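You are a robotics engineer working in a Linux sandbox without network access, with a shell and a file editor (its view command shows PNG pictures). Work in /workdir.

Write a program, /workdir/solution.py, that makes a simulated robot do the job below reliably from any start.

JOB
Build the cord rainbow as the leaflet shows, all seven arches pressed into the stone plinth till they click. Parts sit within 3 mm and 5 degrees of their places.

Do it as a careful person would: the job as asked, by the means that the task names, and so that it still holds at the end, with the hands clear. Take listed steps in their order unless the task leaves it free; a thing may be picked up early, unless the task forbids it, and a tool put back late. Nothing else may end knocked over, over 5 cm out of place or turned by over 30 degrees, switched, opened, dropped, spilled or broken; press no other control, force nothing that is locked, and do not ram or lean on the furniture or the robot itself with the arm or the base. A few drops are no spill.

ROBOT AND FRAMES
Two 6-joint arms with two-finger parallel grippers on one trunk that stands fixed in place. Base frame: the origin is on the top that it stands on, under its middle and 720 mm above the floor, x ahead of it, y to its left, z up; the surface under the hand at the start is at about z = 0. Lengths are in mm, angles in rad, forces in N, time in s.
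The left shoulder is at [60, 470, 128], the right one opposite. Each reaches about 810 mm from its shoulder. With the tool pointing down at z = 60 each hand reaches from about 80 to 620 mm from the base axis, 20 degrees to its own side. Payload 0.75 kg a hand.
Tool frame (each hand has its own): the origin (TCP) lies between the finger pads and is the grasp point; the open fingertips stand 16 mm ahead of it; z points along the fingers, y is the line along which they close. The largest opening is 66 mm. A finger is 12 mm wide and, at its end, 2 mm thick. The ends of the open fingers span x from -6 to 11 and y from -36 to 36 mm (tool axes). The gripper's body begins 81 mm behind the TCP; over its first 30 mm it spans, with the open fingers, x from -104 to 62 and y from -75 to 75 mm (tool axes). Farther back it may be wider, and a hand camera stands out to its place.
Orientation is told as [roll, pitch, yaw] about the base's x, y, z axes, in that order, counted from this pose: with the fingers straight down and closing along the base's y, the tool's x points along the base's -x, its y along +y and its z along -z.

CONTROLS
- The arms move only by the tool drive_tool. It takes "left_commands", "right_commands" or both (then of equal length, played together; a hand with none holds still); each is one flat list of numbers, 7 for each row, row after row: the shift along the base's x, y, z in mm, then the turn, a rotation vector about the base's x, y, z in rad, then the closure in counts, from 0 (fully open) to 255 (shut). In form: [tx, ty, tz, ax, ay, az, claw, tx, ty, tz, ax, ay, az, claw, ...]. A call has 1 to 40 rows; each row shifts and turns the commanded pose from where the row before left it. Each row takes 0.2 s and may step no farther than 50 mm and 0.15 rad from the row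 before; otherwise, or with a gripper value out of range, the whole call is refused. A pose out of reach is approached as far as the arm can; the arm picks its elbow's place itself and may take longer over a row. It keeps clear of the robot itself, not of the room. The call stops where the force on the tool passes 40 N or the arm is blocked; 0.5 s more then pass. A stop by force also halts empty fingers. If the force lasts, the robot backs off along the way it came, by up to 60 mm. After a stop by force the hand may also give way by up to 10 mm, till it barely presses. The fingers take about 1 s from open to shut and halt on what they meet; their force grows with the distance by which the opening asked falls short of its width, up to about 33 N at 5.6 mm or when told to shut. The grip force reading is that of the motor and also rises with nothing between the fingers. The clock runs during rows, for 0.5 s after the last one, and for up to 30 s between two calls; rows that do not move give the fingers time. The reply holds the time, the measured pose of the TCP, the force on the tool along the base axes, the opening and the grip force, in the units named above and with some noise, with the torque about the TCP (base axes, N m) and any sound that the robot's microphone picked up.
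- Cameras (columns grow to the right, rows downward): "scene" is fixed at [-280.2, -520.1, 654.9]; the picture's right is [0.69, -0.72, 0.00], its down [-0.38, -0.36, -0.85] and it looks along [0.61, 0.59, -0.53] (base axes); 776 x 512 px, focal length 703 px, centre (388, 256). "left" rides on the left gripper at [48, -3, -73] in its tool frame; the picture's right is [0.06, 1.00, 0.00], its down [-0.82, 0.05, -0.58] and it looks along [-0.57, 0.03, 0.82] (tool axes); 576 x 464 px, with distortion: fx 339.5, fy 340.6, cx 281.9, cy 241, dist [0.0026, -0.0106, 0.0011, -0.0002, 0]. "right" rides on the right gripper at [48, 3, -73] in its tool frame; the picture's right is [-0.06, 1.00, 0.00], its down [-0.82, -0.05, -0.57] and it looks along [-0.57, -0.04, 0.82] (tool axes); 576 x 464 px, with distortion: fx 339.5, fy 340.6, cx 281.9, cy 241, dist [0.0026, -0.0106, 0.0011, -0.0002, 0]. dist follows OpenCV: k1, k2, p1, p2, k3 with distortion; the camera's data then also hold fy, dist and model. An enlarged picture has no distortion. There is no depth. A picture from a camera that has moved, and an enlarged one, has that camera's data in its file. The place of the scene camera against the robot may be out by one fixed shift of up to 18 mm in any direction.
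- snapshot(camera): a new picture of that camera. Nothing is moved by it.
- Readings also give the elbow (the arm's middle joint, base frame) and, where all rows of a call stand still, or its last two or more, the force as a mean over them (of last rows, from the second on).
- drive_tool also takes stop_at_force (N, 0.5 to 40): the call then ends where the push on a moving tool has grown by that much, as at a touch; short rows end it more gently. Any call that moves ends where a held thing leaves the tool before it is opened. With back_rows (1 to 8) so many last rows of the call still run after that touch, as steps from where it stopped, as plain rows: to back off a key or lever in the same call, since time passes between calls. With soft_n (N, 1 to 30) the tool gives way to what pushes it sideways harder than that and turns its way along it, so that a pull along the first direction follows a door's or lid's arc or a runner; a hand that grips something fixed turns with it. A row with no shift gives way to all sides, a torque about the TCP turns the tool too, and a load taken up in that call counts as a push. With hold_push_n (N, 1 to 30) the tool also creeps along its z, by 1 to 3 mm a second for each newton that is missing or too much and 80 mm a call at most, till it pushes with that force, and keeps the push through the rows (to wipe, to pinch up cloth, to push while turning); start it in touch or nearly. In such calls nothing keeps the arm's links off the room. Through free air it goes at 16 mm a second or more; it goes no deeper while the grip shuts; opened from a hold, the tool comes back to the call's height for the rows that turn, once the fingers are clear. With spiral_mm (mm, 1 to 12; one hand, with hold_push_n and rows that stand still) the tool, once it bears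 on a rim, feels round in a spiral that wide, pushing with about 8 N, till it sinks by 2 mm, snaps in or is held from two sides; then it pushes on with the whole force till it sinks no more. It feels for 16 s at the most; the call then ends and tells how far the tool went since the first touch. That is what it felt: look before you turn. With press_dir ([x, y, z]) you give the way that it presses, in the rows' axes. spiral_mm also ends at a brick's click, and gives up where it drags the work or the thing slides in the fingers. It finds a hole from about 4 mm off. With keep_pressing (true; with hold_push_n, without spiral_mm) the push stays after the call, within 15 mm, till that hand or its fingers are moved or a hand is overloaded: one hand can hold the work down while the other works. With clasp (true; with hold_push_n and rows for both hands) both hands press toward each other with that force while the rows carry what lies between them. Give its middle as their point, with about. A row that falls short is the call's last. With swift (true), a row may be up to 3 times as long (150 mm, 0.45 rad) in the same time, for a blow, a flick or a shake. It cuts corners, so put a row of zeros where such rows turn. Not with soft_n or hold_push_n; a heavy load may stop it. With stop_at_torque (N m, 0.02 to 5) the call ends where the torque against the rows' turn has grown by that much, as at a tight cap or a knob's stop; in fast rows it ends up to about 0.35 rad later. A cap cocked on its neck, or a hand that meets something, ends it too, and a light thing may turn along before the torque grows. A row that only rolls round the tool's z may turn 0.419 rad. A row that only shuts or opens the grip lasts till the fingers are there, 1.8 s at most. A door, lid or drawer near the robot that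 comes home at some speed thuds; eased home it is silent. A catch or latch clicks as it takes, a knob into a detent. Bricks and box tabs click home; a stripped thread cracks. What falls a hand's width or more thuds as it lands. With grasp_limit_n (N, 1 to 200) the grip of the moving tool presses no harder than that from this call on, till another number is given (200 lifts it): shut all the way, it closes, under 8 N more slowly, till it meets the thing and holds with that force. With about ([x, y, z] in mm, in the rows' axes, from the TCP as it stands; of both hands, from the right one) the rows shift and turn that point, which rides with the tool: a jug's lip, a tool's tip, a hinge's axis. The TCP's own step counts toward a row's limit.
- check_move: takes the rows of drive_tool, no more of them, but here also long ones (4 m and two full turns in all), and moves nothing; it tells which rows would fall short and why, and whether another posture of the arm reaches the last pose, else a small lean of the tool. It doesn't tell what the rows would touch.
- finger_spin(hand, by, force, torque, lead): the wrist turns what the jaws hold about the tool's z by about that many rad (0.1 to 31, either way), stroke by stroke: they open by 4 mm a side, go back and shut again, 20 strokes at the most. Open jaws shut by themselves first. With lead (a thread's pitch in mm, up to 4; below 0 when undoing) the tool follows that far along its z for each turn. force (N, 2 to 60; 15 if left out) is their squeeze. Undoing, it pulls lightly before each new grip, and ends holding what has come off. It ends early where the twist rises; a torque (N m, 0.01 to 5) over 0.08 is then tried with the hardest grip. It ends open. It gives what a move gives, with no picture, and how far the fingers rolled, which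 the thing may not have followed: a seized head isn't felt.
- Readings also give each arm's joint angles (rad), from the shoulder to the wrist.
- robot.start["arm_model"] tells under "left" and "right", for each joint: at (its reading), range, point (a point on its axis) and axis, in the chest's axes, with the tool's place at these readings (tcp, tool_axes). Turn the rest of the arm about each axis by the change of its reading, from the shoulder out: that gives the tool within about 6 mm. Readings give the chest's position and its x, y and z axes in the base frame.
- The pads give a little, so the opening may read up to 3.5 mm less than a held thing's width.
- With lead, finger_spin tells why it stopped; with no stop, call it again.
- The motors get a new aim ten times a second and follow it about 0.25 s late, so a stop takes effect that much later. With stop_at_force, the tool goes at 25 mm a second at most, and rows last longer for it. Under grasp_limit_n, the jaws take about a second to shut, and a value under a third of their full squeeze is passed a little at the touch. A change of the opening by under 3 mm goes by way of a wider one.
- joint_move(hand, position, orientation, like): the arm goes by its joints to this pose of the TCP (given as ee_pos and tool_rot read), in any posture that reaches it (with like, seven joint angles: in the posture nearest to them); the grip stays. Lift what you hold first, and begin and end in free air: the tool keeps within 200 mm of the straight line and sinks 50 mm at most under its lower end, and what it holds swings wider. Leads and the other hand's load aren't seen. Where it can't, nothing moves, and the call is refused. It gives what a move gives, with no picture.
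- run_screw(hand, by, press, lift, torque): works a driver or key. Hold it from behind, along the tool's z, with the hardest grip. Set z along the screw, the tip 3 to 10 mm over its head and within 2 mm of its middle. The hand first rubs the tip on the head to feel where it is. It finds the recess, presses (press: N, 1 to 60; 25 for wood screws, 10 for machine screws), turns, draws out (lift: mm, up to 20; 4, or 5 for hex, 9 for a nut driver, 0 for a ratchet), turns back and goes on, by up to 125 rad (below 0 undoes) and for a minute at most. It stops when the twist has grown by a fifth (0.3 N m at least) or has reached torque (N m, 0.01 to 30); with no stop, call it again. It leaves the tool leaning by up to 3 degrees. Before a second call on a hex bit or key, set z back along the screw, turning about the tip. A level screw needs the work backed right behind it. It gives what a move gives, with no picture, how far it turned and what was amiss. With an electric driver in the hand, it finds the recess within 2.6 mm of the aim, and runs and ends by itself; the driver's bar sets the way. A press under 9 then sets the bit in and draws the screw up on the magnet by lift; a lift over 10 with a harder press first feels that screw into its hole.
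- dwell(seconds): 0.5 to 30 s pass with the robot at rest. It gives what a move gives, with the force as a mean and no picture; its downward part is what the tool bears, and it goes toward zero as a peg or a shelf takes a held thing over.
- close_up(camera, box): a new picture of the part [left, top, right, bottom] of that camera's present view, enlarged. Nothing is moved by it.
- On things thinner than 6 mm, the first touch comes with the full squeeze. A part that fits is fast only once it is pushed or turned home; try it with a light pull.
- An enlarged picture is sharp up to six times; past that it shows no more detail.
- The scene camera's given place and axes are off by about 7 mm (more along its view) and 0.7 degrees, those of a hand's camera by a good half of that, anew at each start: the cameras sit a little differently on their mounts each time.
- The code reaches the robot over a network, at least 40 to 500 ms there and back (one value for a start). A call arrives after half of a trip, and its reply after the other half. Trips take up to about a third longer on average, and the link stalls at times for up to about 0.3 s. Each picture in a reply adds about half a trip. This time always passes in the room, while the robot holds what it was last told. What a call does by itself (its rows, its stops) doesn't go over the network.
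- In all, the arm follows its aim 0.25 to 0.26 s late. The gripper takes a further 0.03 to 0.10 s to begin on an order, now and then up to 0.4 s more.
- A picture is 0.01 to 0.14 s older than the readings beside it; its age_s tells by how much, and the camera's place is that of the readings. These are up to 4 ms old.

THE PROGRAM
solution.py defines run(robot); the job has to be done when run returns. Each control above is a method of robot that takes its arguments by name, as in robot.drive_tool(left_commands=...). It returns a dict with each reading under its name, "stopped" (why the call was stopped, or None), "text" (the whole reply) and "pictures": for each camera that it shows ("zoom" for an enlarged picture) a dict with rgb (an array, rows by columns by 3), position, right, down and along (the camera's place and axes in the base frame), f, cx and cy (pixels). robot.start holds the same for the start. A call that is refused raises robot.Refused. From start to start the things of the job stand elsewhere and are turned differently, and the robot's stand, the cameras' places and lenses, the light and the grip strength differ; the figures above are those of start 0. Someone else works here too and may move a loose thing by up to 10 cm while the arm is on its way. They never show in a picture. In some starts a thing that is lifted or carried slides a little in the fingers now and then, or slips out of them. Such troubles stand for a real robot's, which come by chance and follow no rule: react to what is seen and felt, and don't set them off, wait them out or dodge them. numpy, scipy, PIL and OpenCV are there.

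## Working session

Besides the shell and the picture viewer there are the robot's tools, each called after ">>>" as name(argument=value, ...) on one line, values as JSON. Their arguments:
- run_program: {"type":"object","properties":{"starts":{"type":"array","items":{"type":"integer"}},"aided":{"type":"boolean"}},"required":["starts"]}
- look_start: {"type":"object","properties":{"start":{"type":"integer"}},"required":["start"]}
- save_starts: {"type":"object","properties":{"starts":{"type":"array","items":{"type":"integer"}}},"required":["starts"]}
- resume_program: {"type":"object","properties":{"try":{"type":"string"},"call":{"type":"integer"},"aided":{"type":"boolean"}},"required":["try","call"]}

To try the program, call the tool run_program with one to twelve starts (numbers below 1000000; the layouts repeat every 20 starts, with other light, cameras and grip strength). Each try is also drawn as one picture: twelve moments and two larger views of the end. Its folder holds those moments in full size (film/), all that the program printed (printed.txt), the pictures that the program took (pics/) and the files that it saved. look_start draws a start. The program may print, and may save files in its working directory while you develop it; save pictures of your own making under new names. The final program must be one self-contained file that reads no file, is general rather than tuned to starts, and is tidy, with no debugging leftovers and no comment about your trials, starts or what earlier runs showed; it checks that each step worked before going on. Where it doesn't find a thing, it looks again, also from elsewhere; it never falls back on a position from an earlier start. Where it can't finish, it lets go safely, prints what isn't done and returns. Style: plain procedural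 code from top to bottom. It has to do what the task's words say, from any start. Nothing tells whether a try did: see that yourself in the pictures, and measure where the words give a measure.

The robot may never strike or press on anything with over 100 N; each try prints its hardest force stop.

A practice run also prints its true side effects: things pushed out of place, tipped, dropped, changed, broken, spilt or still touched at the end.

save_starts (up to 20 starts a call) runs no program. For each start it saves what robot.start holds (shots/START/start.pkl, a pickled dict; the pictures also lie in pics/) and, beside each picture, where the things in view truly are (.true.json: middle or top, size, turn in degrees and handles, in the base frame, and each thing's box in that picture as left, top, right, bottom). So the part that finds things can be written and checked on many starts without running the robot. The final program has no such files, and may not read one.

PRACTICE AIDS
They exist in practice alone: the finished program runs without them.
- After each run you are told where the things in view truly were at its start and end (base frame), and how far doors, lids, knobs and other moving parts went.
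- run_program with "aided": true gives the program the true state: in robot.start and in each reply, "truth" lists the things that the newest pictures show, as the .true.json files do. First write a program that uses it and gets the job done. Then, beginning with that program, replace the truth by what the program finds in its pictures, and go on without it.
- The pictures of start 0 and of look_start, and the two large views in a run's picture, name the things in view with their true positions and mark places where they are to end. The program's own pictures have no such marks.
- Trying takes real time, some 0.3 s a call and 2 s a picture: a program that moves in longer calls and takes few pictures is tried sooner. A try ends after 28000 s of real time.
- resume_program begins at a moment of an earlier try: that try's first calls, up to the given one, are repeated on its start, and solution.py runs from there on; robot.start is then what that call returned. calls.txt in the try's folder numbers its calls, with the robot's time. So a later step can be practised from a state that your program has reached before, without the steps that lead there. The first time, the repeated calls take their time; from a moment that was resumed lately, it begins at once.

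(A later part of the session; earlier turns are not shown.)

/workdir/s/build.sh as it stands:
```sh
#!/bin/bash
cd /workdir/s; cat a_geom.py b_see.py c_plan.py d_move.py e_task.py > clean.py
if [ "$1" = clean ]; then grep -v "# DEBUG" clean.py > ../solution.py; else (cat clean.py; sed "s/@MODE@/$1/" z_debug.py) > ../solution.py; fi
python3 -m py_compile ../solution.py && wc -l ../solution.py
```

```bash
cd /workdir/s; cat c_plan.py d_move.py
```

```text
# ---------------------------------------------------------------- planning

MARGIN = 22.        # kept from everything on the way
CANOPY = 165.       # no arch stands higher; an empty hand travels above it
TIP_MIDDLE = 3.     # of the pads, along the tool's x
PICK_WIDTH = 22.    # opening of the fingers between the arches of a rack
HOVER = HEIGHTS * .25 + 46  # an arch this far above its seat is clear of the one below


def travel(a, b):
    return length((a - b) * LEVERS)


def obstacles(hand, skip=None):
    other = OTHER[hand]
    arm = arm_balls(other, true_joints(other), w.width[other], held_balls(other))
    return np.vstack([standing_balls(skip), plinth_balls(), arm + (0, 0, 0, 15)])


def gap(balls, others):
    """For each stack of balls, its least distance from the others."""
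    nearest = (cdist(balls[..., :3].reshape(-1, 3), others[:, :3]) - others[:, 3]).min(1)
    return (nearest.reshape(balls.shape[:-1]) - balls[..., 3]).min(-1)


def clearance(hand, q, others, floor):
    """For each posture, the room to the obstacles, to the floor and to where leaflets may lean."""
    balls = arm_balls(hand, q, w.width[hand], held_balls(hand))
    x, _, z, radius = np.moveaxis(balls, -1, 0)
    return vector(gap(balls, others), (z - radius).min(-1) - floor,
                  (np.maximum(345 + .35 * z - x, z - 265) - radius).min(-1))


def plan_route(hand, goal):
    """Postures that lead to the goal clear of everything, by two other postures at most."""
    start, others = true_joints(hand), obstacles(hand)
    floor = RACK_TOP if w.holder == hand else CANOPY
    at_ends = clearance(hand, np.array([start, goal]), others, floor) - 2
    known = {}

    def free(i, j):
        if (i, j) not in known:
            q = np.linspace(nodes[i], nodes[j], int(travel(nodes[i], nodes[j]) / 15) + 2)
            from_start, from_goal = (at + travel(q, end)[:, None] * (.15, .3, 0)
                                     for at, end in zip(at_ends, (start, goal)))
            need = np.minimum(np.minimum(from_start, from_goal), MARGIN)
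            known[i, j] = all((clearance(hand, q[part], others, floor) >= need[part]).all()
                              for part in (np.s_[len(q) // 2 % 4::4], np.s_[:]))
        return known[i, j]

    nodes = np.array([start, goal])
    if free(0, 1):
        return [goal]
    for spread in (50, 110):
        share = np.clip(w.random.uniform(-.4, 1.4, (400, 1)), 0, 1)
        vias = start + share * (goal - start) + spread * (w.random.normal(size=(400, 6)) - (0, 1, 0, 0, 0, 0)) / LEVERS
        vias = vias[room_in_joints(vias) > 0]
        vias = vias[(clearance(hand, vias, others, floor) >= np.minimum(MARGIN, (MARGIN, MARGIN, at_ends[:, 2].min()))).all(1)]
        nodes, known = np.vstack([start, goal, vias[:120]]), {}
        far = travel(nodes[:, None], nodes)
        cost = far[0][:, None] + far + far[1] + 40 * (far > 0)
        checked = 0
        for i, j in zip(*np.unravel_index(np.argsort(cost, axis=None), cost.shape)):
            if min(i, j) > 1 and free(0, i) and free(j, 1):
                checked += 1
                if i == j or free(i, j):
                    return [nodes[i], goal] if i == j else [nodes[i], nodes[j], goal]
                if checked > 150:
                    break
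    raise Trouble(f'no free way for the {hand} hand')


def plan_view(hand, points, distances, slopes, unlike=(), arch=None, extra=None, roll=.5):
    """A posture from which the hand's camera sees the points, from another side than the places
    `unlike`, and an arch in that pose not edge on. extra are balls that will be in the way."""
    n, centre, uniform = 6000, (points.min(0) + points.max(0)) / 2, w.random.uniform
    upside_down = np.array([[0, -1, 0, 0], [-1, 0, 0, 0], [0, 0, -1, 0], [0, 0, 0, 1.]])
    cameras = (shift(*centre) @ turn('z', uniform(-np.pi, np.pi, n)) @ turn('y', np.pi / 2 - uniform(*slopes, n))
               @ shift(z=uniform(*distances, n)) @ upside_down @ turn('z', w.random.normal(0, roll, n))
               @ turn('x', uniform(-.4, .2, n)))
    tools = cameras @ inverse(w.mount[hand])
    q, tips = joints(hand, tools), tools[:, :3, 3]
    good = (room_in_joints(q) > .1) & (tips[:, 0] > 70) & (tips[:, 2] > CANOPY + 35) & (abs(tips[:, 1]) < 520)
    q, cameras = q[good], cameras[good]
    eyes = cameras[:, :3, 3]
    framed = in_picture(w.lens[hand], place(inverse(cameras), points), 15)
    cost = .25 * travel(q, true_joints(hand)) + 1000 * (1 - framed.mean(1)) + 500 * np.maximum(.9 - q[:, 2], 0)
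    for eye in unlike:
        angle = np.arccos(np.clip(unit(eyes - centre) @ unit(eye - centre), -1, 1))
        cost += 600 * np.maximum(1 - angle / .8, 0)
    if arch is not None:
        cost += 1500 * np.maximum(.48 - abs(unit(eyes - centre) @ arch[:3, 1]), 0)
    extra = np.zeros((0, 4)) if extra is None else extra
    others, best = np.vstack([obstacles(hand), extra]), (np.inf, None)
    covers = np.vstack([others[others[:, 2] > CANOPY - 60][:, :4], standing_balls(w.k)])
    for i in np.argsort(cost)[:400]:
        if cost[i] > best[0]:
            break
        if (clearance(hand, q[i], others, CANOPY) > MARGIN + 8).all():
            own = balls_at(links(hand, q[i])[2], gripper_balls(66)) + (0, 0, 0, 2)
            total = cost[i] + 700 * hidden(eyes[i], points, np.vstack([covers, own])).mean()
            best = min(best, (total, i), key=lambda pair: pair[0])
    if best[1] is None:
        raise Trouble(f'no place to look from for the {hand} hand')
    return q[best[1]]


def clear_of(hand, T, direction, least):
    """The nearest pose beyond `least` in that direction where the hand has room, as far as it reaches."""
    poses = pose(np.eye(3), np.outer(least + np.arange(0, 130, 10), direction)) @ T
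    q = joints(hand, poses)
    reached = max(1, int(np.cumprod(room_in_joints(q) > -.1).sum()))
    room = clearance(hand, q[:reached], obstacles(hand, w.k), 0)[:, 0]
    return poses[np.argmax(np.minimum(room, MARGIN) - .2 * np.arange(reached))]


def way_out(hand, k):
    """The direction in which the held arch comes clear of what it stands in or lies among."""
    if arch_pose()[2, 2] > .97:
        return arch_pose()[:3, 2]
    bearing, slope = grid(np.arange(18) * np.pi / 9, (.15, .4, .65, .9, 1.25, np.pi / 2))
    ways = vector(np.cos(slope) * np.cos(bearing), np.cos(slope) * np.sin(bearing), np.sin(slope))
    tools = pose(np.eye(3), ways[:, None] * np.arange(8, 150, 8)[:, None]) @ tool_pose(hand)
    balls = balls_at(tools, np.vstack([held_balls(hand), gripper_balls(12)]))
    room = np.minimum(gap(balls, standing_balls(k)), over_ground(balls))
    room[room_in_joints(joints(hand, tools)) < -.1] = -2
    return ways[np.argmax(np.minimum(room, 12).sum(1) + 6 * np.minimum(room, 0).sum(1) + 10 * slope)]


# ---------------------------------------------------------------- grips: poses of the tool in an arch's frame

def strain(hand, poses):
    """How awkward each pose of the tool is for the arm; infinite where it does not reach."""
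    q = joints(hand, poses)
    room = room_in_joints(q)
    return np.where(room > -.1, 150 * np.maximum(.3 - room, 0) + 1.5 * abs(q[..., 5]), np.inf)


def seating_strain(hand, k, grips):
    """For the arch turned either way round, and each grip: how awkward it is to seat."""
    seats = seat_pose(k) @ turn('z', np.array([[0], [np.pi]])) @ grips
    return np.maximum(strain(hand, seats), strain(hand, shift(z=HOVER[k]) @ seats))


def crown_grips(hand, k):
    """The grips by which this hand can seat arch k, and their costs."""
    pitch, roll, flip, depth = grid(np.radians(np.arange(-30, 31, 6)), np.radians(np.arange(-30, 31, 5)),
                                    (0, np.pi), (7.5, 5.5))
    grips = turn('y', pitch) @ turn('x', roll) @ DOWN @ turn('z', flip) @ shift(-TIP_MIDDLE, 0, depth - FINGERTIP)
    costs = 100 * pitch ** 2 + 150 * roll ** 2 + 4 * (7.5 - depth) + seating_strain(hand, k, grips).min(0)
    if k:
        below = balls_at(shift(z=HEIGHTS[k - 1] - HEIGHTS[k]), arch_balls(k - 1))
        costs += 12 * np.maximum(1.5 - gap(balls_at(grips, gripper_balls(2 * CORD - 1)), below), 0)
    return grips[np.isfinite(costs)], costs[np.isfinite(costs)]


def side_grips(k):
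    """Grips across the cord, and their costs: the best leave the crown free for the other hand."""
    arc, around, pitch, flip, depth = grid(np.linspace(-1, 1, 16), np.radians(np.arange(-180, 180, 15)),
                                           np.radians([-40, -20, 0, 20, 40]), (0, np.pi), (4.5, 7.))
    points, directions = arch_line(k, 1, FERRULE + 4)
    index = np.int32((arc + 1) / 2 * (len(points) - 1))
    on_line = pose(np.eye(3), points[index]) @ turn('y', np.arctan2(-directions[index, 2], directions[index, 0]))
    grips = (on_line @ turn('x', around) @ turn('y', pitch) @ DOWN @ turn('z', flip)
             @ shift(-TIP_MIDDLE, 0, depth - FINGERTIP))
    good = abs(grips[:, 1, 2]) > .6
    in_the_way = (length(points[index]) < 28 + .2 * RADII[k]) | (grips[:, 2, 2] < -.45)
    costs = 60 * pitch ** 2 + 2 * (7 - depth) + 12 * abs(abs(arc) - .6) + 60 * in_the_way
    return grips[good], costs[good]


def plan_grasp(k, arch, grips_of):
    """Of the grips and costs of each hand, the best for the arch where it is: cost, hand and grip."""
    around = np.vstack([standing_balls(k), balls_at(arch, arch_balls(k)) - (0, 0, 0, 3)])
    best = np.inf, None, None
    for hand, (grips, costs) in grips_of.items():
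        tools = arch @ grips
        costs = costs + 60 * np.maximum(tools[:, 2, 2] + .85, 0) + np.maximum.reduce(
            [strain(hand, T) for T in (tools, tools @ shift(z=-45), shift(z=35) @ tools)])
        good = np.flatnonzero(np.isfinite(costs) & (tools[:, 2, 2] < -.35))
        good = good[np.argsort(costs[good])]
        for some in np.split(good, range(100, len(good), 100)):
            if not len(some) or costs[some[0]] > best[0]:
                break
            balls = arm_balls(hand, joints(hand, tools[some]), PICK_WIDTH)
            room, ground = gap(balls, around), over_ground(balls)
            total = costs[some] + 1.5 * np.maximum(7 - room, 0) ** 2 + 4 * np.maximum(2.5 - ground, 0) ** 2
            total[(room < -3) | (ground < -1)] = np.inf
            if total.min() < best[0]:
                best = total.min(), hand, grips[some[total.argmin()]]
    return best


def plan_hand_over(grips, costs):
    """A posture in which the holder offers its arch, and one of these grips for the other hand."""
    giver, taker, n = w.holder, OTHER[w.holder], 30000
    if not len(grips):
        return None
    held = inverse(w.arch @ nudge(w.x[ARCH]))
    apart = gap(balls_at(grips, gripper_balls(PICK_WIDTH)), balls_at(held, gripper_balls(PICK_WIDTH)))
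    costs = costs + .3 * np.maximum(14 - apart, 0) ** 2 + np.where(apart < 3, np.inf, 0)
    chosen = w.random.choice(np.argsort(costs)[:30], n)
    rotations = Rotation.from_quat(w.random.normal(size=(n, 4))).as_matrix()
    arches = pose(rotations, w.random.uniform((170, -130, 230), (340, 170, 380), (n, 3)))
    giving, taking = arches @ held, arches @ grips[chosen]
    costs = costs[chosen] + 20 * (giving[:, 2, 2] + taking[:, 2, 2]) + sum(
        strain(hand, T @ shift(z=back)) for hand, T in ((giver, giving), (taker, taking)) for back in (0, -50))
    things = np.vstack([standing_balls(), plinth_balls()])
    for i in np.argsort(costs)[:min(np.isfinite(costs).sum(), 300)]:
        q, other = joints(giver, giving[i]), joints(taker, taking[i])
        arms = arm_balls(giver, q, PICK_WIDTH), arm_balls(taker, other, PICK_WIDTH)
        if (gap(arms[0][-11:], arms[1]) > MARGIN and gap(arms[1][-11:], arms[0]) > MARGIN
                and (clearance(giver, q, things, RACK_TOP) > MARGIN).all()
                and (clearance(taker, other, things, CANOPY - 20) > MARGIN).all()):
            return q, grips[chosen[i]]
    return None


# ---------------------------------------------------------------- moving

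def read_pose(reply, hand):
    return pose(Rotation.from_euler('xyz', reply[hand + '_tool_rot']).as_matrix(), reply[hand + '_ee_pos']) @ DOWN


def note(reply):
    for hand in HANDS:
        w.q[hand], w.width[hand] = joints(hand, read_pose(reply, hand)), reply[hand + '_width']


def holds(hand):
    return 8 < w.width[hand] < 16


def anchor(hand):
    """Commands the pose that the arm has. At the start and after a stop, its command is not known."""
    w.aim[hand] = np.clip(w.q[hand], *JOINT_STOPS)
    T = links(hand, w.aim[hand])[2] @ DOWN
    note(ask('joint_move', hand=hand, position=T[:3, 3].tolist(), like=np.insert(w.aim[hand], 2, 0).tolist(),
             orientation=Rotation.from_matrix(T[:3, :3]).as_euler('xyz').tolist()))


def drive(hand, aims, still=1):
    """Commands these joint angles, one in each row."""
    aims = np.vstack([w.aim[hand], *(np.clip(aim, *JOINT_STOPS) for aim in aims)])
    rows, poses = [], links(hand, aims)[2]
    for a, b in zip(poses, poses[1:]):
        step = difference(a, b)
        parts = int(max(length(step[:3]) / 48, length(step[3:]) / .145)) + 1
        rows += [np.r_[step / parts, w.claw[hand]]] * parts
    rows += [np.r_[np.zeros(6), w.claw[hand]]] * still
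    w.aim[hand] = aims[-1]
    for first in range(0, len(rows), 40):
        reply = ask('drive_tool', **{hand + '_commands': np.ravel(rows[first:first + 40]).tolist()})
        note(reply)
        ended = reply['stopped'] or ''.join(re.findall('.*out of reach.*', reply['text']))
        if ended:
            anchor(hand)
            anchor(OTHER[hand])
        if w.holder and not holds(w.holder):
            w.lost, w.holder = arch_pose()[:2, 3], None
            raise Trouble(f'the {NAMES[w.k]} arch slipped out')
        if ended:
            raise Trouble(ended)


def follow(hand, path, learn=False):
    """Moves through these readings. Friction holds each joint till its command is some way ahead,
    so that play is added; short free moves teach how wide it is."""
    (low, high), at, aim, aims = w.play[hand], w.q[hand], w.aim[hand], []
    way = np.zeros(6)
    for q in path:
        moves = abs(q - at) * LEVERS > .35
        way = np.where(moves, np.sign(q - at), way)
        aim, at = np.where(moves, q + np.where(way > 0, high, low), aim), np.where(moves, q, at)
        aims.append(aim)
    drive(hand, aims)
    if learn:
        lag, usual = aim - w.q[hand], PLAY[1] - PLAY[0]
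        low, high = low + .6 * (way < 0) * (lag - low), high + .6 * (way > 0) * (lag - high)
        width = np.clip(high - low, .5 * usual, 1.3 * usual)
        w.play[hand] = np.array([np.where(way > 0, high - width, low), np.where(way > 0, high, low + width)])


def eased(rows):
    t = np.linspace(0, 1, int(np.ceil(rows)) + 1)[1:]
    return t - np.sin(2 * np.pi * t) / (4 * np.pi)


def go(hand, goal):
    """Travels to the true joint angles `goal`, round whatever is in the way."""
    at, path, speed = true_joints(hand), [], 25 if w.holder == hand else 35
    for q in plan_route(hand, goal):
        poses = links(hand, np.linspace(at, q, 8))[2]
        steps = np.array([difference(a, b) for a, b in zip(poses, poses[1:])])
        rows = 1 + np.maximum(length(steps[:, :3]) / speed, length(steps[:, 3:]) / .1).sum()
        path += [readings_for(hand, T) for T in links(hand, at + np.outer(eased(rows), q - at))[2]]
        at = q
    follow(hand, path)
    loosen(ARM[hand], [.0005] * 6 + [0] * 15)


def straight(hand, T, speed=8., learn=True):
    """Moves the tool along a line, by about `speed` mm in a row."""
    start = tool_pose(hand)
    step = difference(start, T)
    if room_in_joints(joints(hand, T)) < -.2:
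        raise Trouble(f'the {hand} hand does not reach there')
    path = []
    for t in eased(max(length(step[:3]) / speed, length(step[3:]) * 150 / speed, 2)):
        part = nudge(t * step)
        path.append(readings_for(hand, pose(part[:3, :3] @ start[:3, :3], start[:3, 3] + part[:3, 3])))
    follow(hand, path, learn)


def settle(hand, T, tolerance, tries=5):
    """Corrects till the fingertips are within the tolerance of where the pose T has them."""
    for _ in range(tries):
        step = difference(tool_pose(hand), T)
        if max(length(step[:3]), 60 * length(step[3:])) < tolerance:
            break
        straight(hand, T)


def open_to(hand, width):
    claw = int(np.clip(255 - 3.82 * width, 0, 255))
    if claw != w.claw[hand]:
        rows = 2 + abs(claw - w.claw[hand]) // 50
        w.claw[hand] = claw
        drive(hand, [], rows)


def park(hand):
    goal = joints(hand, shift(250, .92 * w.shoulder[hand][1], 330) @ DOWN)
    if travel(goal, true_joints(hand)) > 60:
        go(hand, goal)


def look_from(hand, points, *view, **options):
    open_to(hand, 66)
    go(hand, plan_view(hand, points, *view, **options))
```

```bash
cd /workdir/s; cat e_task.py
```

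```text
# ---------------------------------------------------------------- finding the things

TABLE_SPOTS = [(260, 300), (280, -190), (300, 430), (280, -60), (180, 210), (280, -300), (380, 250),
               (380, -150), (380, 50), (180, 50)]


def patch(x, y, z=PLINTH_TOP, half=110):
    return vector(*grid((x - half, x, x + half), (y - half, y, y + half)), z)


def plinth_points():
    return place(plinth_pose(), vector(*grid(np.linspace(-125, 125, 7), (-36, 0, 36)), 0))


def holes_in(picture):
    eye = camera_pose(picture)[:3, 3]
    distance = 1.2 * eye[2] if w.plinth is None else length(eye - plinth_pose()[:3, 3])
    return find_holes(picture, 2 * HOLE * picture['f'] / distance)


def spot_plinth(picture):
    """Looks for the plinth anywhere in the picture: by its holes, or by the arches in it."""
    before = w.plinth, w.x.copy(), w.cov.copy()
    if w.seated:
        k, holes = w.seated - 1, None
        T, share = search_standing([picture], k, PLINTH_TOP)
        if share[0] < .5:
            return False
        w.plinth = T @ shift(z=-HEIGHTS[k])
        forget(PLINTH, 3 * STANDING)
    else:
        holes = holes_in(picture)
        if holes is None:
            return False
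        along, middle = np.polyfit(holes[0], on_level(picture, holes[1], PLINTH_TOP), 1)
        w.plinth = shift(*middle) @ turn('z', np.arctan2(along[1], along[0]))
        forget(PLINTH, 25 * STANDING)
    if before[0] is not None and w.plinth[:3, 0] @ before[0][:3, 0] < 0:
        w.plinth = w.plinth @ turn('z', np.pi)
    if track(picture, plinth_parts(), holes):
        w.plinth, w.x, w.cov = before
        return False
    return True


def plinth_parts():
    return ['plinth', w.seated - 1] if w.seated else ['plinth']


def find_plinth(hands):
    spots = [(270, 90), (280, -40), (290, 230), (400, 30), (180, 100), (300, -180), (300, 350)]
    if w.plinth is not None:
        spots = [plinth_pose()[:2, 3]] * 2 + spots
    eyes = []
    for x, y in spots:
        for hand in sorted(hands, key=lambda hand: abs(y - w.shoulder[hand][1])):
            try:
                look_from(hand, patch(x, y), (340, 450), (.7, 1.4), unlike=eyes[-1:])
            except Trouble:
                continue
            picture = take(hand)
            eyes.append(camera_pose(picture)[:3, 3])
            if spot_plinth(picture):
                return
    raise Trouble('the plinth is not to be found')


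def calibrate(hand):
    """Learns the errors of an arm and its camera from views of the plinth and of its own fingers."""
    park(OTHER[hand])
    eyes, pictures = [], []
    for _ in range(9):
        look_from(hand, plinth_points(), (270, 420), (.55, 1.4), unlike=eyes[-3:], roll=.9)
        picture = take(hand)
        eyes.append(camera_pose(picture)[:3, 3])
        if not track(picture, ['plinth'], holes_in(picture)) or spot_plinth(picture):
            pictures.append(picture)
        else:
            find_plinth([hand])
        if len(pictures) >= 4:
            fingers = dict(pictures[-1], rgb=np.mean([p['rgb'] for p in pictures], 0))  # all else is blurred
            if not track(fingers, ['fingers']):
                w.balance[hand] = STONE / np.median(np.vstack([stone_colours(p) for p in pictures]), 0)
                return pictures
    raise Trouble(f'the {hand} camera could not be calibrated')


def spot_arches(pictures, wanted, enough):
    """Notes those of the wanted arches that the pictures show upright in a rack; returns the rest."""
    missing = []
    for k in wanted:
        T, shares = search_standing(pictures, k, RACK_TOP)
        if shares.max() > .7 and shares[shares > .3].sum() > enough:
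            w.loose[k], w.slots[k] = T, T @ shift(z=-HEIGHTS[k])
        else:
            missing.append(k)
    return missing


def look_at_table(x, y, pictures):
    """A picture of that spot, from another side than the last ones."""
    eyes = [camera_pose(picture)[:3, 3] for picture in pictures[-3:]]
    hands = sorted(HANDS, key=lambda hand: abs(y - w.shoulder[hand][1]))
    hand = hands[len(pictures) // 2 % 2] if abs(y) < 150 else hands[0]
    park(OTHER[hand])
    look_from(hand, patch(x, y, 40), (300, 430), (.75, 1.4), unlike=eyes)
    return take(hand)


def find_arches(wanted, pictures):
    """Finds these arches in their racks."""
    wanted = spot_arches(pictures, wanted, 1.4)
    for x, y in 2 * TABLE_SPOTS:
        if wanted:
            pictures = pictures[-9:] + [look_at_table(x, y, pictures)]
            wanted = spot_arches(pictures, wanted, 1.4)
    if wanted:
        raise Trouble('not to be found: ' + ', '.join(NAMES[k] for k in wanted))


def locate(pictures, k):
    """Finds arch k anew in these pictures, in any pose. Returns whether that worked."""
    T, shares = search_anyhow(pictures, k)
    if np.sort(shares)[-3:].mean() < .55:
        return False
    w.arch = inverse(tool_pose(w.holder)) @ T if w.holder else T
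    forget(ARCH, [3, 3, 3] + [4 / HEIGHTS[k]] * 3)
    return sum(not track(picture, ['arch']) for picture in pictures) >= 2


def search_table(k):
    """Finds arch k in any pose, beginning where it was lost, and notes what else has been moved."""
    spots = sorted(TABLE_SPOTS, key=lambda spot: length(spot - w.lost))
    for x, y in [w.lost, w.lost] + spots:
        pictures = []
        for _ in range(4):
            pictures.append(look_at_table(x, y, pictures))
        spot_arches(pictures, range(k + 1, 7), 1.4)
        if locate(pictures, k):
            w.loose[k] = arch_pose()
            return
    raise Trouble(f'the {NAMES[k]} arch is not to be found')


def find_held(k):
    """Shows the held arch to the other hand, which finds out how it sits in the fingers now."""
    hand, pictures = OTHER[w.holder], []
    park(hand)
    go(w.holder, joints(w.holder, shift(240, .15 * w.shoulder[w.holder][1], 290) @ DOWN))
    for _ in range(4):
        eyes = [camera_pose(picture)[:3, 3] for picture in pictures]
        look_from(hand, arch_points(k, arch_pose()), (280, 430), (-.2, 1.3), eyes, arch_pose())
        pictures.append(take(hand))
    before = w.arch @ nudge(w.x[ARCH])
    if not locate(pictures, k) or length(cord_between_fingers(k, w.arch @ nudge(w.x[ARCH]))) > 15:
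        w.arch = before
        forget(ARCH, [3, 1.5, 3, .08, .05, .03])
        raise Trouble(f'the held {NAMES[k]} arch could not be made out')


# ---------------------------------------------------------------- taking an arch

def arch_points(k, T):
    return place(T, arch_line(k, HEIGHTS[k] / 7)[0])


def cord_between_fingers(k, held):
    """The way from the middle of the pads to the cord, for the arch at `held` in the tool's frame."""
    line = place(held, arch_line(k, 1)[0]) - (TIP_MIDDLE, 0, FINGERTIP - 6)
    return line[length(line).argmin()]


def lose(k, what):
    w.lost = w.loose.pop(k)[:2, 3]
    raise Trouble(f'the {NAMES[k]} arch {what}')


def measure_arch(picture):
    """Measures the arch being worked on, also if it is somewhat off. Returns whether that worked."""
    if not track(picture, ['arch']):
        return True
    if not w.holder:
        return False
    spread = np.array([8, 1, 5, .15, .25, .04])
    T, share = best_match([picture], w.k, np.repeat(arch_pose()[None], 25, 0), spread)
    if share[0] < .4:
        return False
    w.arch = inverse(tool_pose(w.holder)) @ T
    forget(ARCH, [3, 1.5, 3, .08, .05, .03])
    return not track(picture, ['arch'])


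def choose_grasp(k, hands):
    """By the crown if that has room, else by a side."""
    for grips_of in ({hand: crown_grips(hand, k) for hand in hands}, dict.fromkeys(hands, side_grips(k))):
        cost, hand, grip = plan_grasp(k, w.loose[k], grips_of)
        if np.isfinite(cost):
            return hand, grip
    raise Trouble(f'no hand can take the {NAMES[k]} arch as it lies')


def grasp(hand, grip):
    """Closes the hand on the arch, measuring it on the way. Returns whether the hand holds it."""
    open_to(hand, PICK_WIDTH)
    above = clear_of(hand, arch_pose() @ grip, -(arch_pose() @ grip)[:3, 2], 40)
    go(hand, joints(hand, above))
    settle(hand, above, 2.5, 3)
    for back, tolerance in ((18, 1.5), (0, 1.2)):
        if track(take(hand), ['near arch']):
            break
        settle(hand, arch_pose() @ grip @ shift(z=-back), tolerance)
    else:
        open_to(hand, 0)
        if holds(hand):
            return True
        open_to(hand, PICK_WIDTH)
    straight(hand, above)
    return False


def take_hold(hand, k):
    """From now on the arch rides with this hand, its cord midway between the fingers."""
    held = inverse(tool_pose(hand)) @ arch_pose()
    held[1, 3] -= cord_between_fingers(k, held)[1]
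    w.holder, w.arch = hand, held @ turn('z', np.pi * seating_strain(hand, k, inverse(held)).argmin())
    forget(ARCH, [1.5, 1, 1.5, .04, .03, .02])


def back_off(hand):
    straight(hand, clear_of(hand, tool_pose(hand), -tool_pose(hand)[:3, 2], 35), learn=False)


def pick(k):
    """Takes arch k from wherever it is and lifts it clear."""
    if k not in w.loose:
        search_table(k)
    hand = choose_grasp(k, HANDS)[0]
    upright = abs(w.loose[k][2, 2]) > .97
    park(OTHER[hand])
    w.arch, eyes = w.loose[k], []
    forget(ARCH, [3, 3, .5, .02, .005, .06] if upright else [2, 2, 2, .03, .03, .03])
    for _ in range(2):
        look_from(hand, arch_points(k, w.arch), (220, 340), (.7, 1.2), eyes, w.arch)
        eyes.append(tool_pose(hand)[:3, 3])
        if not track(take(hand), ['arch']):
            break
    else:
        lose(k, 'is not where it was')
    w.loose[k] = arch_pose()
    if not grasp(*choose_grasp(k, [hand])):
        lose(k, 'was missed')
    take_hold(hand, k)
    del w.loose[k]
    way = way_out(hand, k)
    straight(hand, shift(*(PIN + 5) * way) @ tool_pose(hand), 4, learn=False)
    straight(hand, clear_of(hand, tool_pose(hand), way, 12 if upright else 80))
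    if not upright:
        find_held(k)


def fit_to_seat(k):
    """Whether the hand has the arch by its crown, in a way that lets it be seated."""
    grip = inverse(w.arch @ nudge(w.x[ARCH]))
    return length(grip[:3, 3]) < 25 and grip[2, 2] < -.6 and np.isfinite(seating_strain(w.holder, k, grip)[0, 0])


def hand_over(k):
    """The other hand takes the arch: by its crown if that hand reaches the seat, else by a side."""
    giver, taker = w.holder, OTHER[w.holder]
    plan = plan_hand_over(*crown_grips(taker, k)) or plan_hand_over(*side_grips(k))
    if not plan:
        raise Trouble(f'the {NAMES[k]} arch cannot be handed over')
    posture, grip = plan
    park(taker)
    go(giver, posture)
    loosen(ARCH, [1, 1, 1, .04, .04, .04])
    eyes = []
    while len(eyes) < 2:
        look_from(taker, arch_points(k, arch_pose()), (200, 340), (-.2, 1.3), eyes, arch_pose())
        eyes.append(tool_pose(taker)[:3, 3])
        if not measure_arch(take(taker)):
            raise Trouble(f'the held {NAMES[k]} arch could not be measured')
    if not grasp(taker, grip):
        raise Trouble(f'the {taker} hand missed the {NAMES[k]} arch')
    take_hold(taker, k)
    open_to(giver, PICK_WIDTH)
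    straight(giver, tool_pose(giver) @ shift(z=-50), learn=False)
    park(giver)


# ---------------------------------------------------------------- seating an arch

def over_seat(k, height):
    """The tool's pose that has the held arch this high above its seat."""
    return shift(z=height) @ seat_pose(k) @ inverse(w.arch @ nudge(w.x[ARCH]))


def pins_off(k):
    """How far the worse pin is beside its hole, and the heights of both over the plinth."""
    tips = place(inverse(plinth_pose()) @ arch_pose(), pin_tips(k))
    return length((tips - pin_tips(k))[:, :2]).max(), tips[:, 2]


def pins_are_in(k, depth):
    off, heights = pins_off(k)
    return off < 2.5 and heights.max() < -depth


def watch(hand, k, unlike=()):
    """Sends the free hand to where it sees the plinth and the arch over it."""
    points = [plinth_points()[::2]] + [arch_points(k, shift(z=z) @ seat_pose(k)) for z in (PIN, HOVER[k])]
    coming = [arm_balls(hand, joints(hand, over_seat(k, z)), 12) for z in (0, HOVER[k])]
    look_from(OTHER[hand], np.vstack(points), (300, 480), (.4, .9), unlike, plinth_pose(), np.vstack(coming))


def check_plinth(hand):
    picture = take(hand)
    if track(picture, plinth_parts()) and not spot_plinth(picture):
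        find_plinth([hand])


def check_held(hand, k):
    """Measures the held arch against the plinth. Returns whether both were as they were thought to be."""
    loosen(ARCH, [.3] * 3 + [.004] * 3)
    picture = take(OTHER[hand], np.vstack([plinth_points(), arch_points(k, arch_pose())]))
    if not track(picture, plinth_parts() + ['arch']):
        return True
    if track(picture, plinth_parts()):
        check_plinth(OTHER[hand])
    else:
        measure_arch(picture)
    return False


def measure_held(hand, k):
    """Measures the held arch from two sides, and from the hand that holds it."""
    agreeing = 0
    for _ in range(6):
        agreeing = agreeing + 1 if check_held(hand, k) else 0
        if agreeing == 2:
            track(take(hand), ['near arch'])
            return
        watch(hand, k, [tool_pose(OTHER[hand])[:3, 3]])
    raise Trouble(f'the held {NAMES[k]} arch could not be measured')


def lower_pins(hand, k):
    """Steers the pins into their holes from just above. Returns whether both went in."""
    for number in range(10):
        off, heights = pins_off(k)
        if heights.min() < 3.5 and off < .6 + .06 * number:
            break
        straight(hand, over_seat(k, PIN + max(heights.mean() - 3, min(heights.mean(), 2))), 2)
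    for depth in (3, 6):
        straight(hand, over_seat(k, PIN - depth), 1.5, learn=False)
    return pins_are_in(k, 2.5)


def press(hand, seated, depths):
    """Pushes the tool down past the pose `seated`, harder each time, till the arch clicks."""
    for depth in depths:
        straight(hand, shift(z=-depth) @ seated, 3, learn=False)
        if w.clicked:
            break


def insert(hand, k):
    """Brings the held arch into its holes and presses it down."""
    watch(hand, k)
    check_plinth(OTHER[hand])
    go(hand, joints(hand, over_seat(k, HOVER[k])))
    measure_held(hand, k)
    for _ in range(5):
        if not fit_to_seat(k):
            raise Trouble(f'the {NAMES[k]} arch has turned in the fingers')
        settle(hand, over_seat(k, max(pins_off(k)[1].mean(), 8) + PIN), 2, 3)
        straight(hand, over_seat(k, PIN + 8))
        if check_held(hand, k):
            w.clicked = False
            if lower_pins(hand, k):
                press(hand, over_seat(k, 0), (3, 7))
                if w.clicked or check_held(hand, k) and pins_are_in(k, 8):
                    return
            straight(hand, shift(z=PIN + 10) @ tool_pose(hand), 3)
        measure_held(hand, k)
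    raise Trouble(f'the pins of the {NAMES[k]} arch did not go in')


def let_go(hand):
    """Opens while still pressing, since the slightest pull undoes the catch."""
    w.loose[w.k], w.holder = arch_pose(), None
    open_to(hand, PICK_WIDTH)
    back_off(hand)


def height_over_seat(hand, k):
    """How far the higher leg of arch k stands over its seat; infinite if it isn't seen in its holes."""
    points, eyes = np.vstack([plinth_points(), arch_points(k, seat_pose(k))]), []
    for _ in range(3):
        w.arch = seat_pose(k)
        forget(ARCH, [.3, .3, 4, .008, .03, .005])
        if not track(take(hand, points), ['plinth', 'arch']):
            return pins_off(k)[1].max() + PIN
        eyes.append(tool_pose(hand)[:3, 3])
        look_from(hand, points, (280, 450), (.4, .9), eyes, plinth_pose())
        check_plinth(hand)
    return np.inf


def press_home(hand, k):
    """Presses an arch that stands in its holes from above, with the fingertips a little apart."""
    grip = plan_grasp(k, seat_pose(k), {hand: crown_grips(hand, k)})[2]
    if grip is None:
        raise Trouble(f'the {hand} hand does not reach the seat')
    touch = seat_pose(k) @ grip @ shift(z=place(inverse(grip), np.zeros((1, 3)))[0, 2] - FINGERTIP - CORD + .5)
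    open_to(hand, 5)
    go(hand, joints(hand, shift(z=40) @ touch))
    for height, tolerance in ((20, 1.5), (9, 1.2), (4, 1)):
        settle(hand, shift(z=height) @ touch, tolerance)
    w.clicked = False
    press(hand, touch, (4, 9, 13))
    straight(hand, shift(z=40) @ touch, learn=False)


def check_seated(hand, k):
    """Makes sure of the arch just let go: it has clicked or borne a firm press, and it stands low."""
    height = height_over_seat(OTHER[hand], k)
    for _ in range(2):
        if height < PIN - 1 and (height > 1.3 or not w.clicked):
            press_home(hand, k)
            height = height_over_seat(OTHER[hand], k)
    if height > 2:
        lose(k, 'is not in its seat')
    del w.loose[k]
    w.seated = k + 1


# ---------------------------------------------------------------- the job

def survey():
    """Finds the plinth, calibrates both arms on it and finds the arches."""
    park('right')
    find_plinth(HANDS)
    w.plinth = plinth_pose()
    forget(slice(0, 48), np.r_[ARM_DOUBT, ARM_DOUBT, 25 * STANDING])  # one glimpse is not to be built on
    find_arches(range(7), calibrate('left') + calibrate('right'))


def build():
    """Seats the next arch, from wherever it is now."""
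    k = w.k = w.seated
    if w.holder:
        find_held(k)
    else:
        pick(k)
    for _ in range(3):
        if not fit_to_seat(k):
            hand_over(k)
    hand = w.holder
    insert(hand, k)
    let_go(hand)
    check_seated(hand, k)


def free_hands():
    """Opens and draws back each empty hand that a trouble has left close to something."""
    for hand in HANDS:
        if hand != w.holder and clearance(hand, true_joints(hand), obstacles(hand), 0)[0] < MARGIN / 2:
            open_to(hand, PICK_WIDTH)
            back_off(hand)


def keep_at(step, attempts):
    """Does a step; after a trouble, it begins again from the state that this has left."""
    for attempt in range(attempts):
        try:
            if attempt:
                free_hands()
            return step()
        except Trouble as trouble:
            if attempt == attempts - 1:
                raise
            print(f'Going on after a trouble: {trouble}.')


def put_back(hand, k):
    """Lowers a held arch onto the rack that it came from and lets it go there."""
    upright = w.slots[k] @ shift(z=HEIGHTS[k]) @ turn('z', np.array([0, np.pi]))
    tools = upright @ inverse(w.arch @ nudge(w.x[ARCH]))
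    tool = tools[strain(hand, tools).argmin()]
    go(hand, joints(hand, clear_of(hand, tool, (0, 0, 1), 35)))
    settle(hand, shift(z=PIN + 4) @ tool, 1)
    straight(hand, shift(z=PIN - 8) @ tool, 2, learn=False)
    let_go(hand)


def set_up(robot):
    start = robot.start
    w.robot, w.lens, w.random = robot, start['pictures'], np.random.default_rng(1)
    w.shoulder = {hand: np.add(start['arm_model'][hand]['point'][1], start['chest position']) for hand in HANDS}
    w.mount = {hand: inverse(read_pose(start, hand)) @ stated_pose(w.lens[hand]) for hand in HANDS}
    w.q, w.width, w.clicked = {}, {}, False
    note(start)
    w.aim, w.play, w.claw = dict(w.q), dict.fromkeys(HANDS, PLAY), dict.fromkeys(HANDS, 0)
    w.balance = dict.fromkeys(HANDS, np.ones(3))
    w.x, w.cov = np.zeros(60), np.diag(np.square(2 * ARM_DOUBT + [1] * 18))
    w.plinth, w.arch, w.holder, w.k, w.seated = None, np.eye(4), None, 0, 0
    w.loose, w.slots, w.lost = {}, {}, None


def run(robot):
    set_up(robot)
    try:
        for hand in HANDS:
            anchor(hand)
        keep_at(survey, 4)
        for _ in NAMES:
            keep_at(build, 12)
    except Trouble as trouble:
        print(f'Not done: {trouble}. Not seated: {", ".join(NAMES[w.seated:])}.')
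    for hand in HANDS:
        try:
            if w.holder == hand:
                put_back(hand, w.k)
            park(hand)
        except Trouble as trouble:
            print(f'The {hand} hand stays where it is: {trouble}.')
```

```bash
cd /workdir/s; cat z_debug.py; ls; ls ../runs | tail -20
```

```text
# ================================================================ DEBUG (practice only)
import pickle, traceback, time as _time
np.set_printoptions(precision=1, suppress=True, linewidth=220)
_D = SimpleNamespace(t=0., n=0, truth={}, log=None, saved=0, lag=[], drops=0, faked=0)
_MODE = '@MODE@'
def _p(*a):
    print(f'{_D.t:6.1f} #{_D.n}', *a, file=_D.log, flush=True)
_print = print
def print(*a, **k):
    if k: return _print(*a, **k)
    _print(f'{_D.t:.0f}s', str(a[0]).replace('Going on after a trouble', 'T')[:130], *a[1:]); _p('PRINT', *a)
class _Robot:
    def __init__(s, r): s.r, s.start = r, r.start
    def __getattr__(s, name):
        f = getattr(s.r, name)
        def g(**k):
            r = f(**k); _D.n += 1; _D.t = r.get('time', _D.t)
            for l in r['text'].splitlines():
                if l.startswith('heard') or 'short' in l or 'left the' in l: _p('TEXT', l[:200])
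            if r.get('stopped'): _p('STOPPED', r['stopped'], {h: (r[h + '_ee_pos'], r[h + '_ft_force']) for h in HANDS})
            if 'left_ft_force' in r: _D.last = r
            for t in r.get('truth', []):
                if not any(s in t['name'] for s in ('arch', 'plinth', 'leaflet')): continue
                key = t['name'] + (str(t['size'][0]) if 'rack' in t['name'] else '')
                now = np.r_[t['centre'], t.get('yaw', 0), t.get('tilt', 0)]
                old = _D.truth.get(key)
                mine = t['name'].startswith(NAMES[w.k]) if hasattr(w, 'k') else False
                if old is None and 'leaflet' in key: _p('TRUTH', key, now)
                if old is not None and abs(old - now).max() > 1.5 and not (mine and (w.holder or w.seated > w.k)) and 'leaflet' not in key: _p('TRUTH CHANGE', key, old, '->', now)
                if old is None or abs(old - now).max() > 1.5 or mine: _D.truth[key] = now
            return r
        return g
def _overlay(pic, name):
    marks, x, sur = w.last_fit; im = np.ascontiguousarray(pic['rgb'][..., ::-1]).astype(np.uint8)
    for k in marks:
        T = nudge(x[SHAKE]) @ inverse(camera_pose(pic, x)) @ k.part.pose(x)
        for p in project(pic, place(T, k.part.points)): cv2.circle(im, (int(p[0] + .5), int(p[1] + .5)), 1, (0, 0, 0), -1)
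        for p, d in zip(project(pic, place(T, k.points)), misses(pic, k, x[None])[0]):
            cv2.circle(im, (int(p[0] + .5), int(p[1] + .5)), 1, (255, 255, 255) if abs(d) < .2 + 2 * k.part.noise + .7 * k.pixel else (255, 0, 255), -1)
    cv2.imwrite(name, im)
def _state():
    return pickle.dumps({k: v for k, v in vars(w).items() if k not in ('robot', 'last_fit', 'lens')})
def _slim(p): return {k: v for k, v in p.items() if k != 'maps'}
_track = track
def track(picture, names, holes=None):
    st = _state(); before = w.x.copy()
    tips0 = place(inverse(plinth_pose()) @ arch_pose(), pin_tips(w.k))
    bad = _track(picture, names, holes)
    marks, x, sur = w.last_fit
    s = ''
    for k in marks:
        c = np.zeros(len(k.free), bool); c[k.found] = abs(misses(picture, k, x[None])[0]) < .2 + 2 * k.part.noise + .7 * k.pixel
        s += f"{k.part.name}:{c.sum()}/{len(k.points)}/{k.free.sum()} "
        if k.part.name == 'arch': s += f"legs {c[:6].sum()}/{k.free[:6].sum()},{c[-6:].sum()}/{k.free[-6:].sum()} "
    s += f'sur{sur:.0f}'
    if 'arch' in names or 'near arch' in names:
        tips = place(inverse(plinth_pose()) @ arch_pose(), pin_tips(w.k))
        s += f' dtips {(tips - tips0).ravel()}'
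        if w.holder: s += f' held {(w.arch @ nudge(w.x[ARCH]))[:3, 3]} {np.degrees(w.x[ARCH][3:])}'
    _p('track', picture['camera'][0], 'holes' if holes else '', 'BAD ' + str(bad) if bad else 'ok', s)
    if bad and _D.saved < 14:
        _D.saved += 1; _overlay(picture, f'bad_{_D.n}_{_D.saved}.png')
        pickle.dump((st, _slim(picture), names, holes), open(f'bad_{_D.n}_{_D.saved}.pkl', 'wb'))
    return bad
_search = search_anyhow
def search_anyhow(pictures, k):
    pickle.dump((_state(), [_slim(p) for p in pictures], k, _D.truth.get(NAMES[k] + ' cord arch')), open(f'lying_{_D.n}.pkl', 'wb'))
    T, sh = _search(pictures, k)
    _p('search_anyhow', np.round(sh * 100), None if T is None else f'{place(T, vector([0], 0, -(HEIGHTS[k] + PIN - CORD) / 2))[0]} tilt {np.degrees(np.arccos(T[2, 2])):.0f}', 'truth', _D.truth.get(NAMES[k] + ' cord arch'))
    return T, sh
_follow = follow
def follow(hand, path, *a, **k):
    q0, aim0 = w.q[hand].copy(), w.aim[hand].copy()
    _follow(hand, path, *a, **k)
    _D.lag.append((hand, q0, aim0, np.array(path), w.aim[hand].copy(), w.q[hand].copy(), a, k, w.holder == hand, w.k, _D.last[hand + '_ft_force'], _D.last[hand + '_wrist_torque'], _D.n))
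_straight = straight
def straight(hand, T, speed=8., learn=True):
    d0 = difference(tool_pose(hand), T)
    _straight(hand, T, speed, learn)
    d = difference(T, tool_pose(hand))
    s = ''
    if w.holder == hand:
        tips = place(inverse(plinth_pose()) @ arch_pose(), pin_tips(w.k)); tips = tips[np.argsort(tips[:, 0])]
        if abs(tips[:, 1]).max() < 20: s = f'pins {(tips - pin_tips(w.k) * [1, 1, 0]).ravel()}'
    _p('straight', hand[0], f'{length(d0[:3]):.1f} err', d[:3], f'{np.degrees(length(d[3:])):.1f}deg', s, 'F', _D.last[hand + '_ft_force'], 'w', w.width[hand])
_go = go
def go(hand, goal):
    if 'drop' in _MODE and w.holder == hand and _D.drops < 2 and w.k in _D.drop_at:
        _D.drop_at.remove(w.k); _D.drops += 1
        q = true_joints(hand); route = plan_route(hand, goal); share = _D.rng.uniform(0, 1.0)
        _go(hand, q + share * (route[0] - q) if len(route) == 1 else route[0])
        _p('FORCED DROP', w.k, arch_pose()[:3, 3]); w.claw[hand] = 100; drive(hand, [], 5)
    _go(hand, goal); T = tool_pose(hand); d = difference(links(hand, goal)[2], T)
    _p('go', hand[0], T[:3, 3], 'err', d[:3], f'{np.degrees(length(d[3:])):.1f}deg', 'w', w.width[hand])
_open_to = open_to
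def open_to(hand, width):
    T = tool_pose(hand); c = w.claw[hand]; _open_to(hand, width)
    if c != w.claw[hand]: _p('open', hand[0], width, '->', w.width[hand], _D.last[hand + '_gripper_force'], 'shifted', (inverse(T) @ tool_pose(hand))[:3, 3])
def _wrap(name, show=lambda r, *a: ''):
    f = globals()[name]
    def g(*a, **k):
        _p('>', name, *[x for x in a if isinstance(x, (str, int))])
        r = f(*a, **k); s = show(r, *a)
        if s: _p('<', name, s)
        return r
    globals()[name] = g
_K = np.r_[[1000] * 9, [1] * 9, [1000] * 3]
_wrap('calibrate', lambda r, h: f'{w.x[ARM[h]] * _K} plinth {plinth_pose()[:3, 3]} balance {w.balance[h] * 100}')
_wrap('plan_grasp', lambda r, *a: f'{r[0]:.1f} {r[1]} ' + ('' if r[2] is None else f'at {r[2][:3, 3]} z {r[2][:3, 2] * 100}'))
_wrap('plan_hand_over', lambda r, *a: r and f'{r[0]} at {r[1][:3, 3]} z {r[1][:3, 2] * 100}')
_wrap('spot_arches', lambda r, *a: f'missing {r} ' + str({k: np.round(T[:2, 3]).astype(int).tolist() for k, T in w.loose.items()}))
for _n in ('spot_plinth', 'lower_pins', 'check_held', 'height_over_seat', 'grasp', 'way_out', 'locate'): _wrap(_n, lambda r, *a: str(r))
for _n in ('pick', 'insert', 'press', 'press_home', 'find_plinth', 'find_arches', 'let_go', 'hand_over', 'search_table', 'put_back', 'find_held', 'anchor', 'back_off'): _wrap(_n)
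_run = run
def run(robot):
    _D.log = open('log.txt', 'w'); t = _time.process_time()
    _D.rng = np.random.default_rng(int(robot.start['pictures']['scene']['rgb'].sum())); _D.drop_at = list(_D.rng.permutation(7)[:2])
    r = _Robot(robot); r.Refused = robot.Refused
    try: _run(r)
    except Exception: _print(traceback.format_exc()[-900:])
    _print(f'END t={_D.t:.0f} calls={_D.n} cpu={_time.process_time() - t:.0f} seated={w.seated}')
    pickle.dump(_D.lag, open('lag.pkl', 'wb'))
    _D.log.close()
a_geom.py
b_see.py
build.sh
c_plan.py
cal0.pkl
clean.py
d_move.py
e_task.py
ed.py
harness.py
lagplot.py
old
p0.txt
p1.txt
t1.py
t2.py
t3.py
t35.py
t4.py
tcol.py
tcol2.py
tly.py
tp3.py
tplan.py
tplan2.py
v3
z_debug.py
014_start50
015_start40
016_start30
016_start31
016_start33
016_start35
016_start44
016_start46
016_start47
016_start49
016_start52
016_start56
016_start58
016_start59
017_start30
017_start35
017_start44
017_start46
017_start51
017_start56
```

```bash
cd /workdir/s; ./build.sh drop
```

```text
1681 ../solution.py
```

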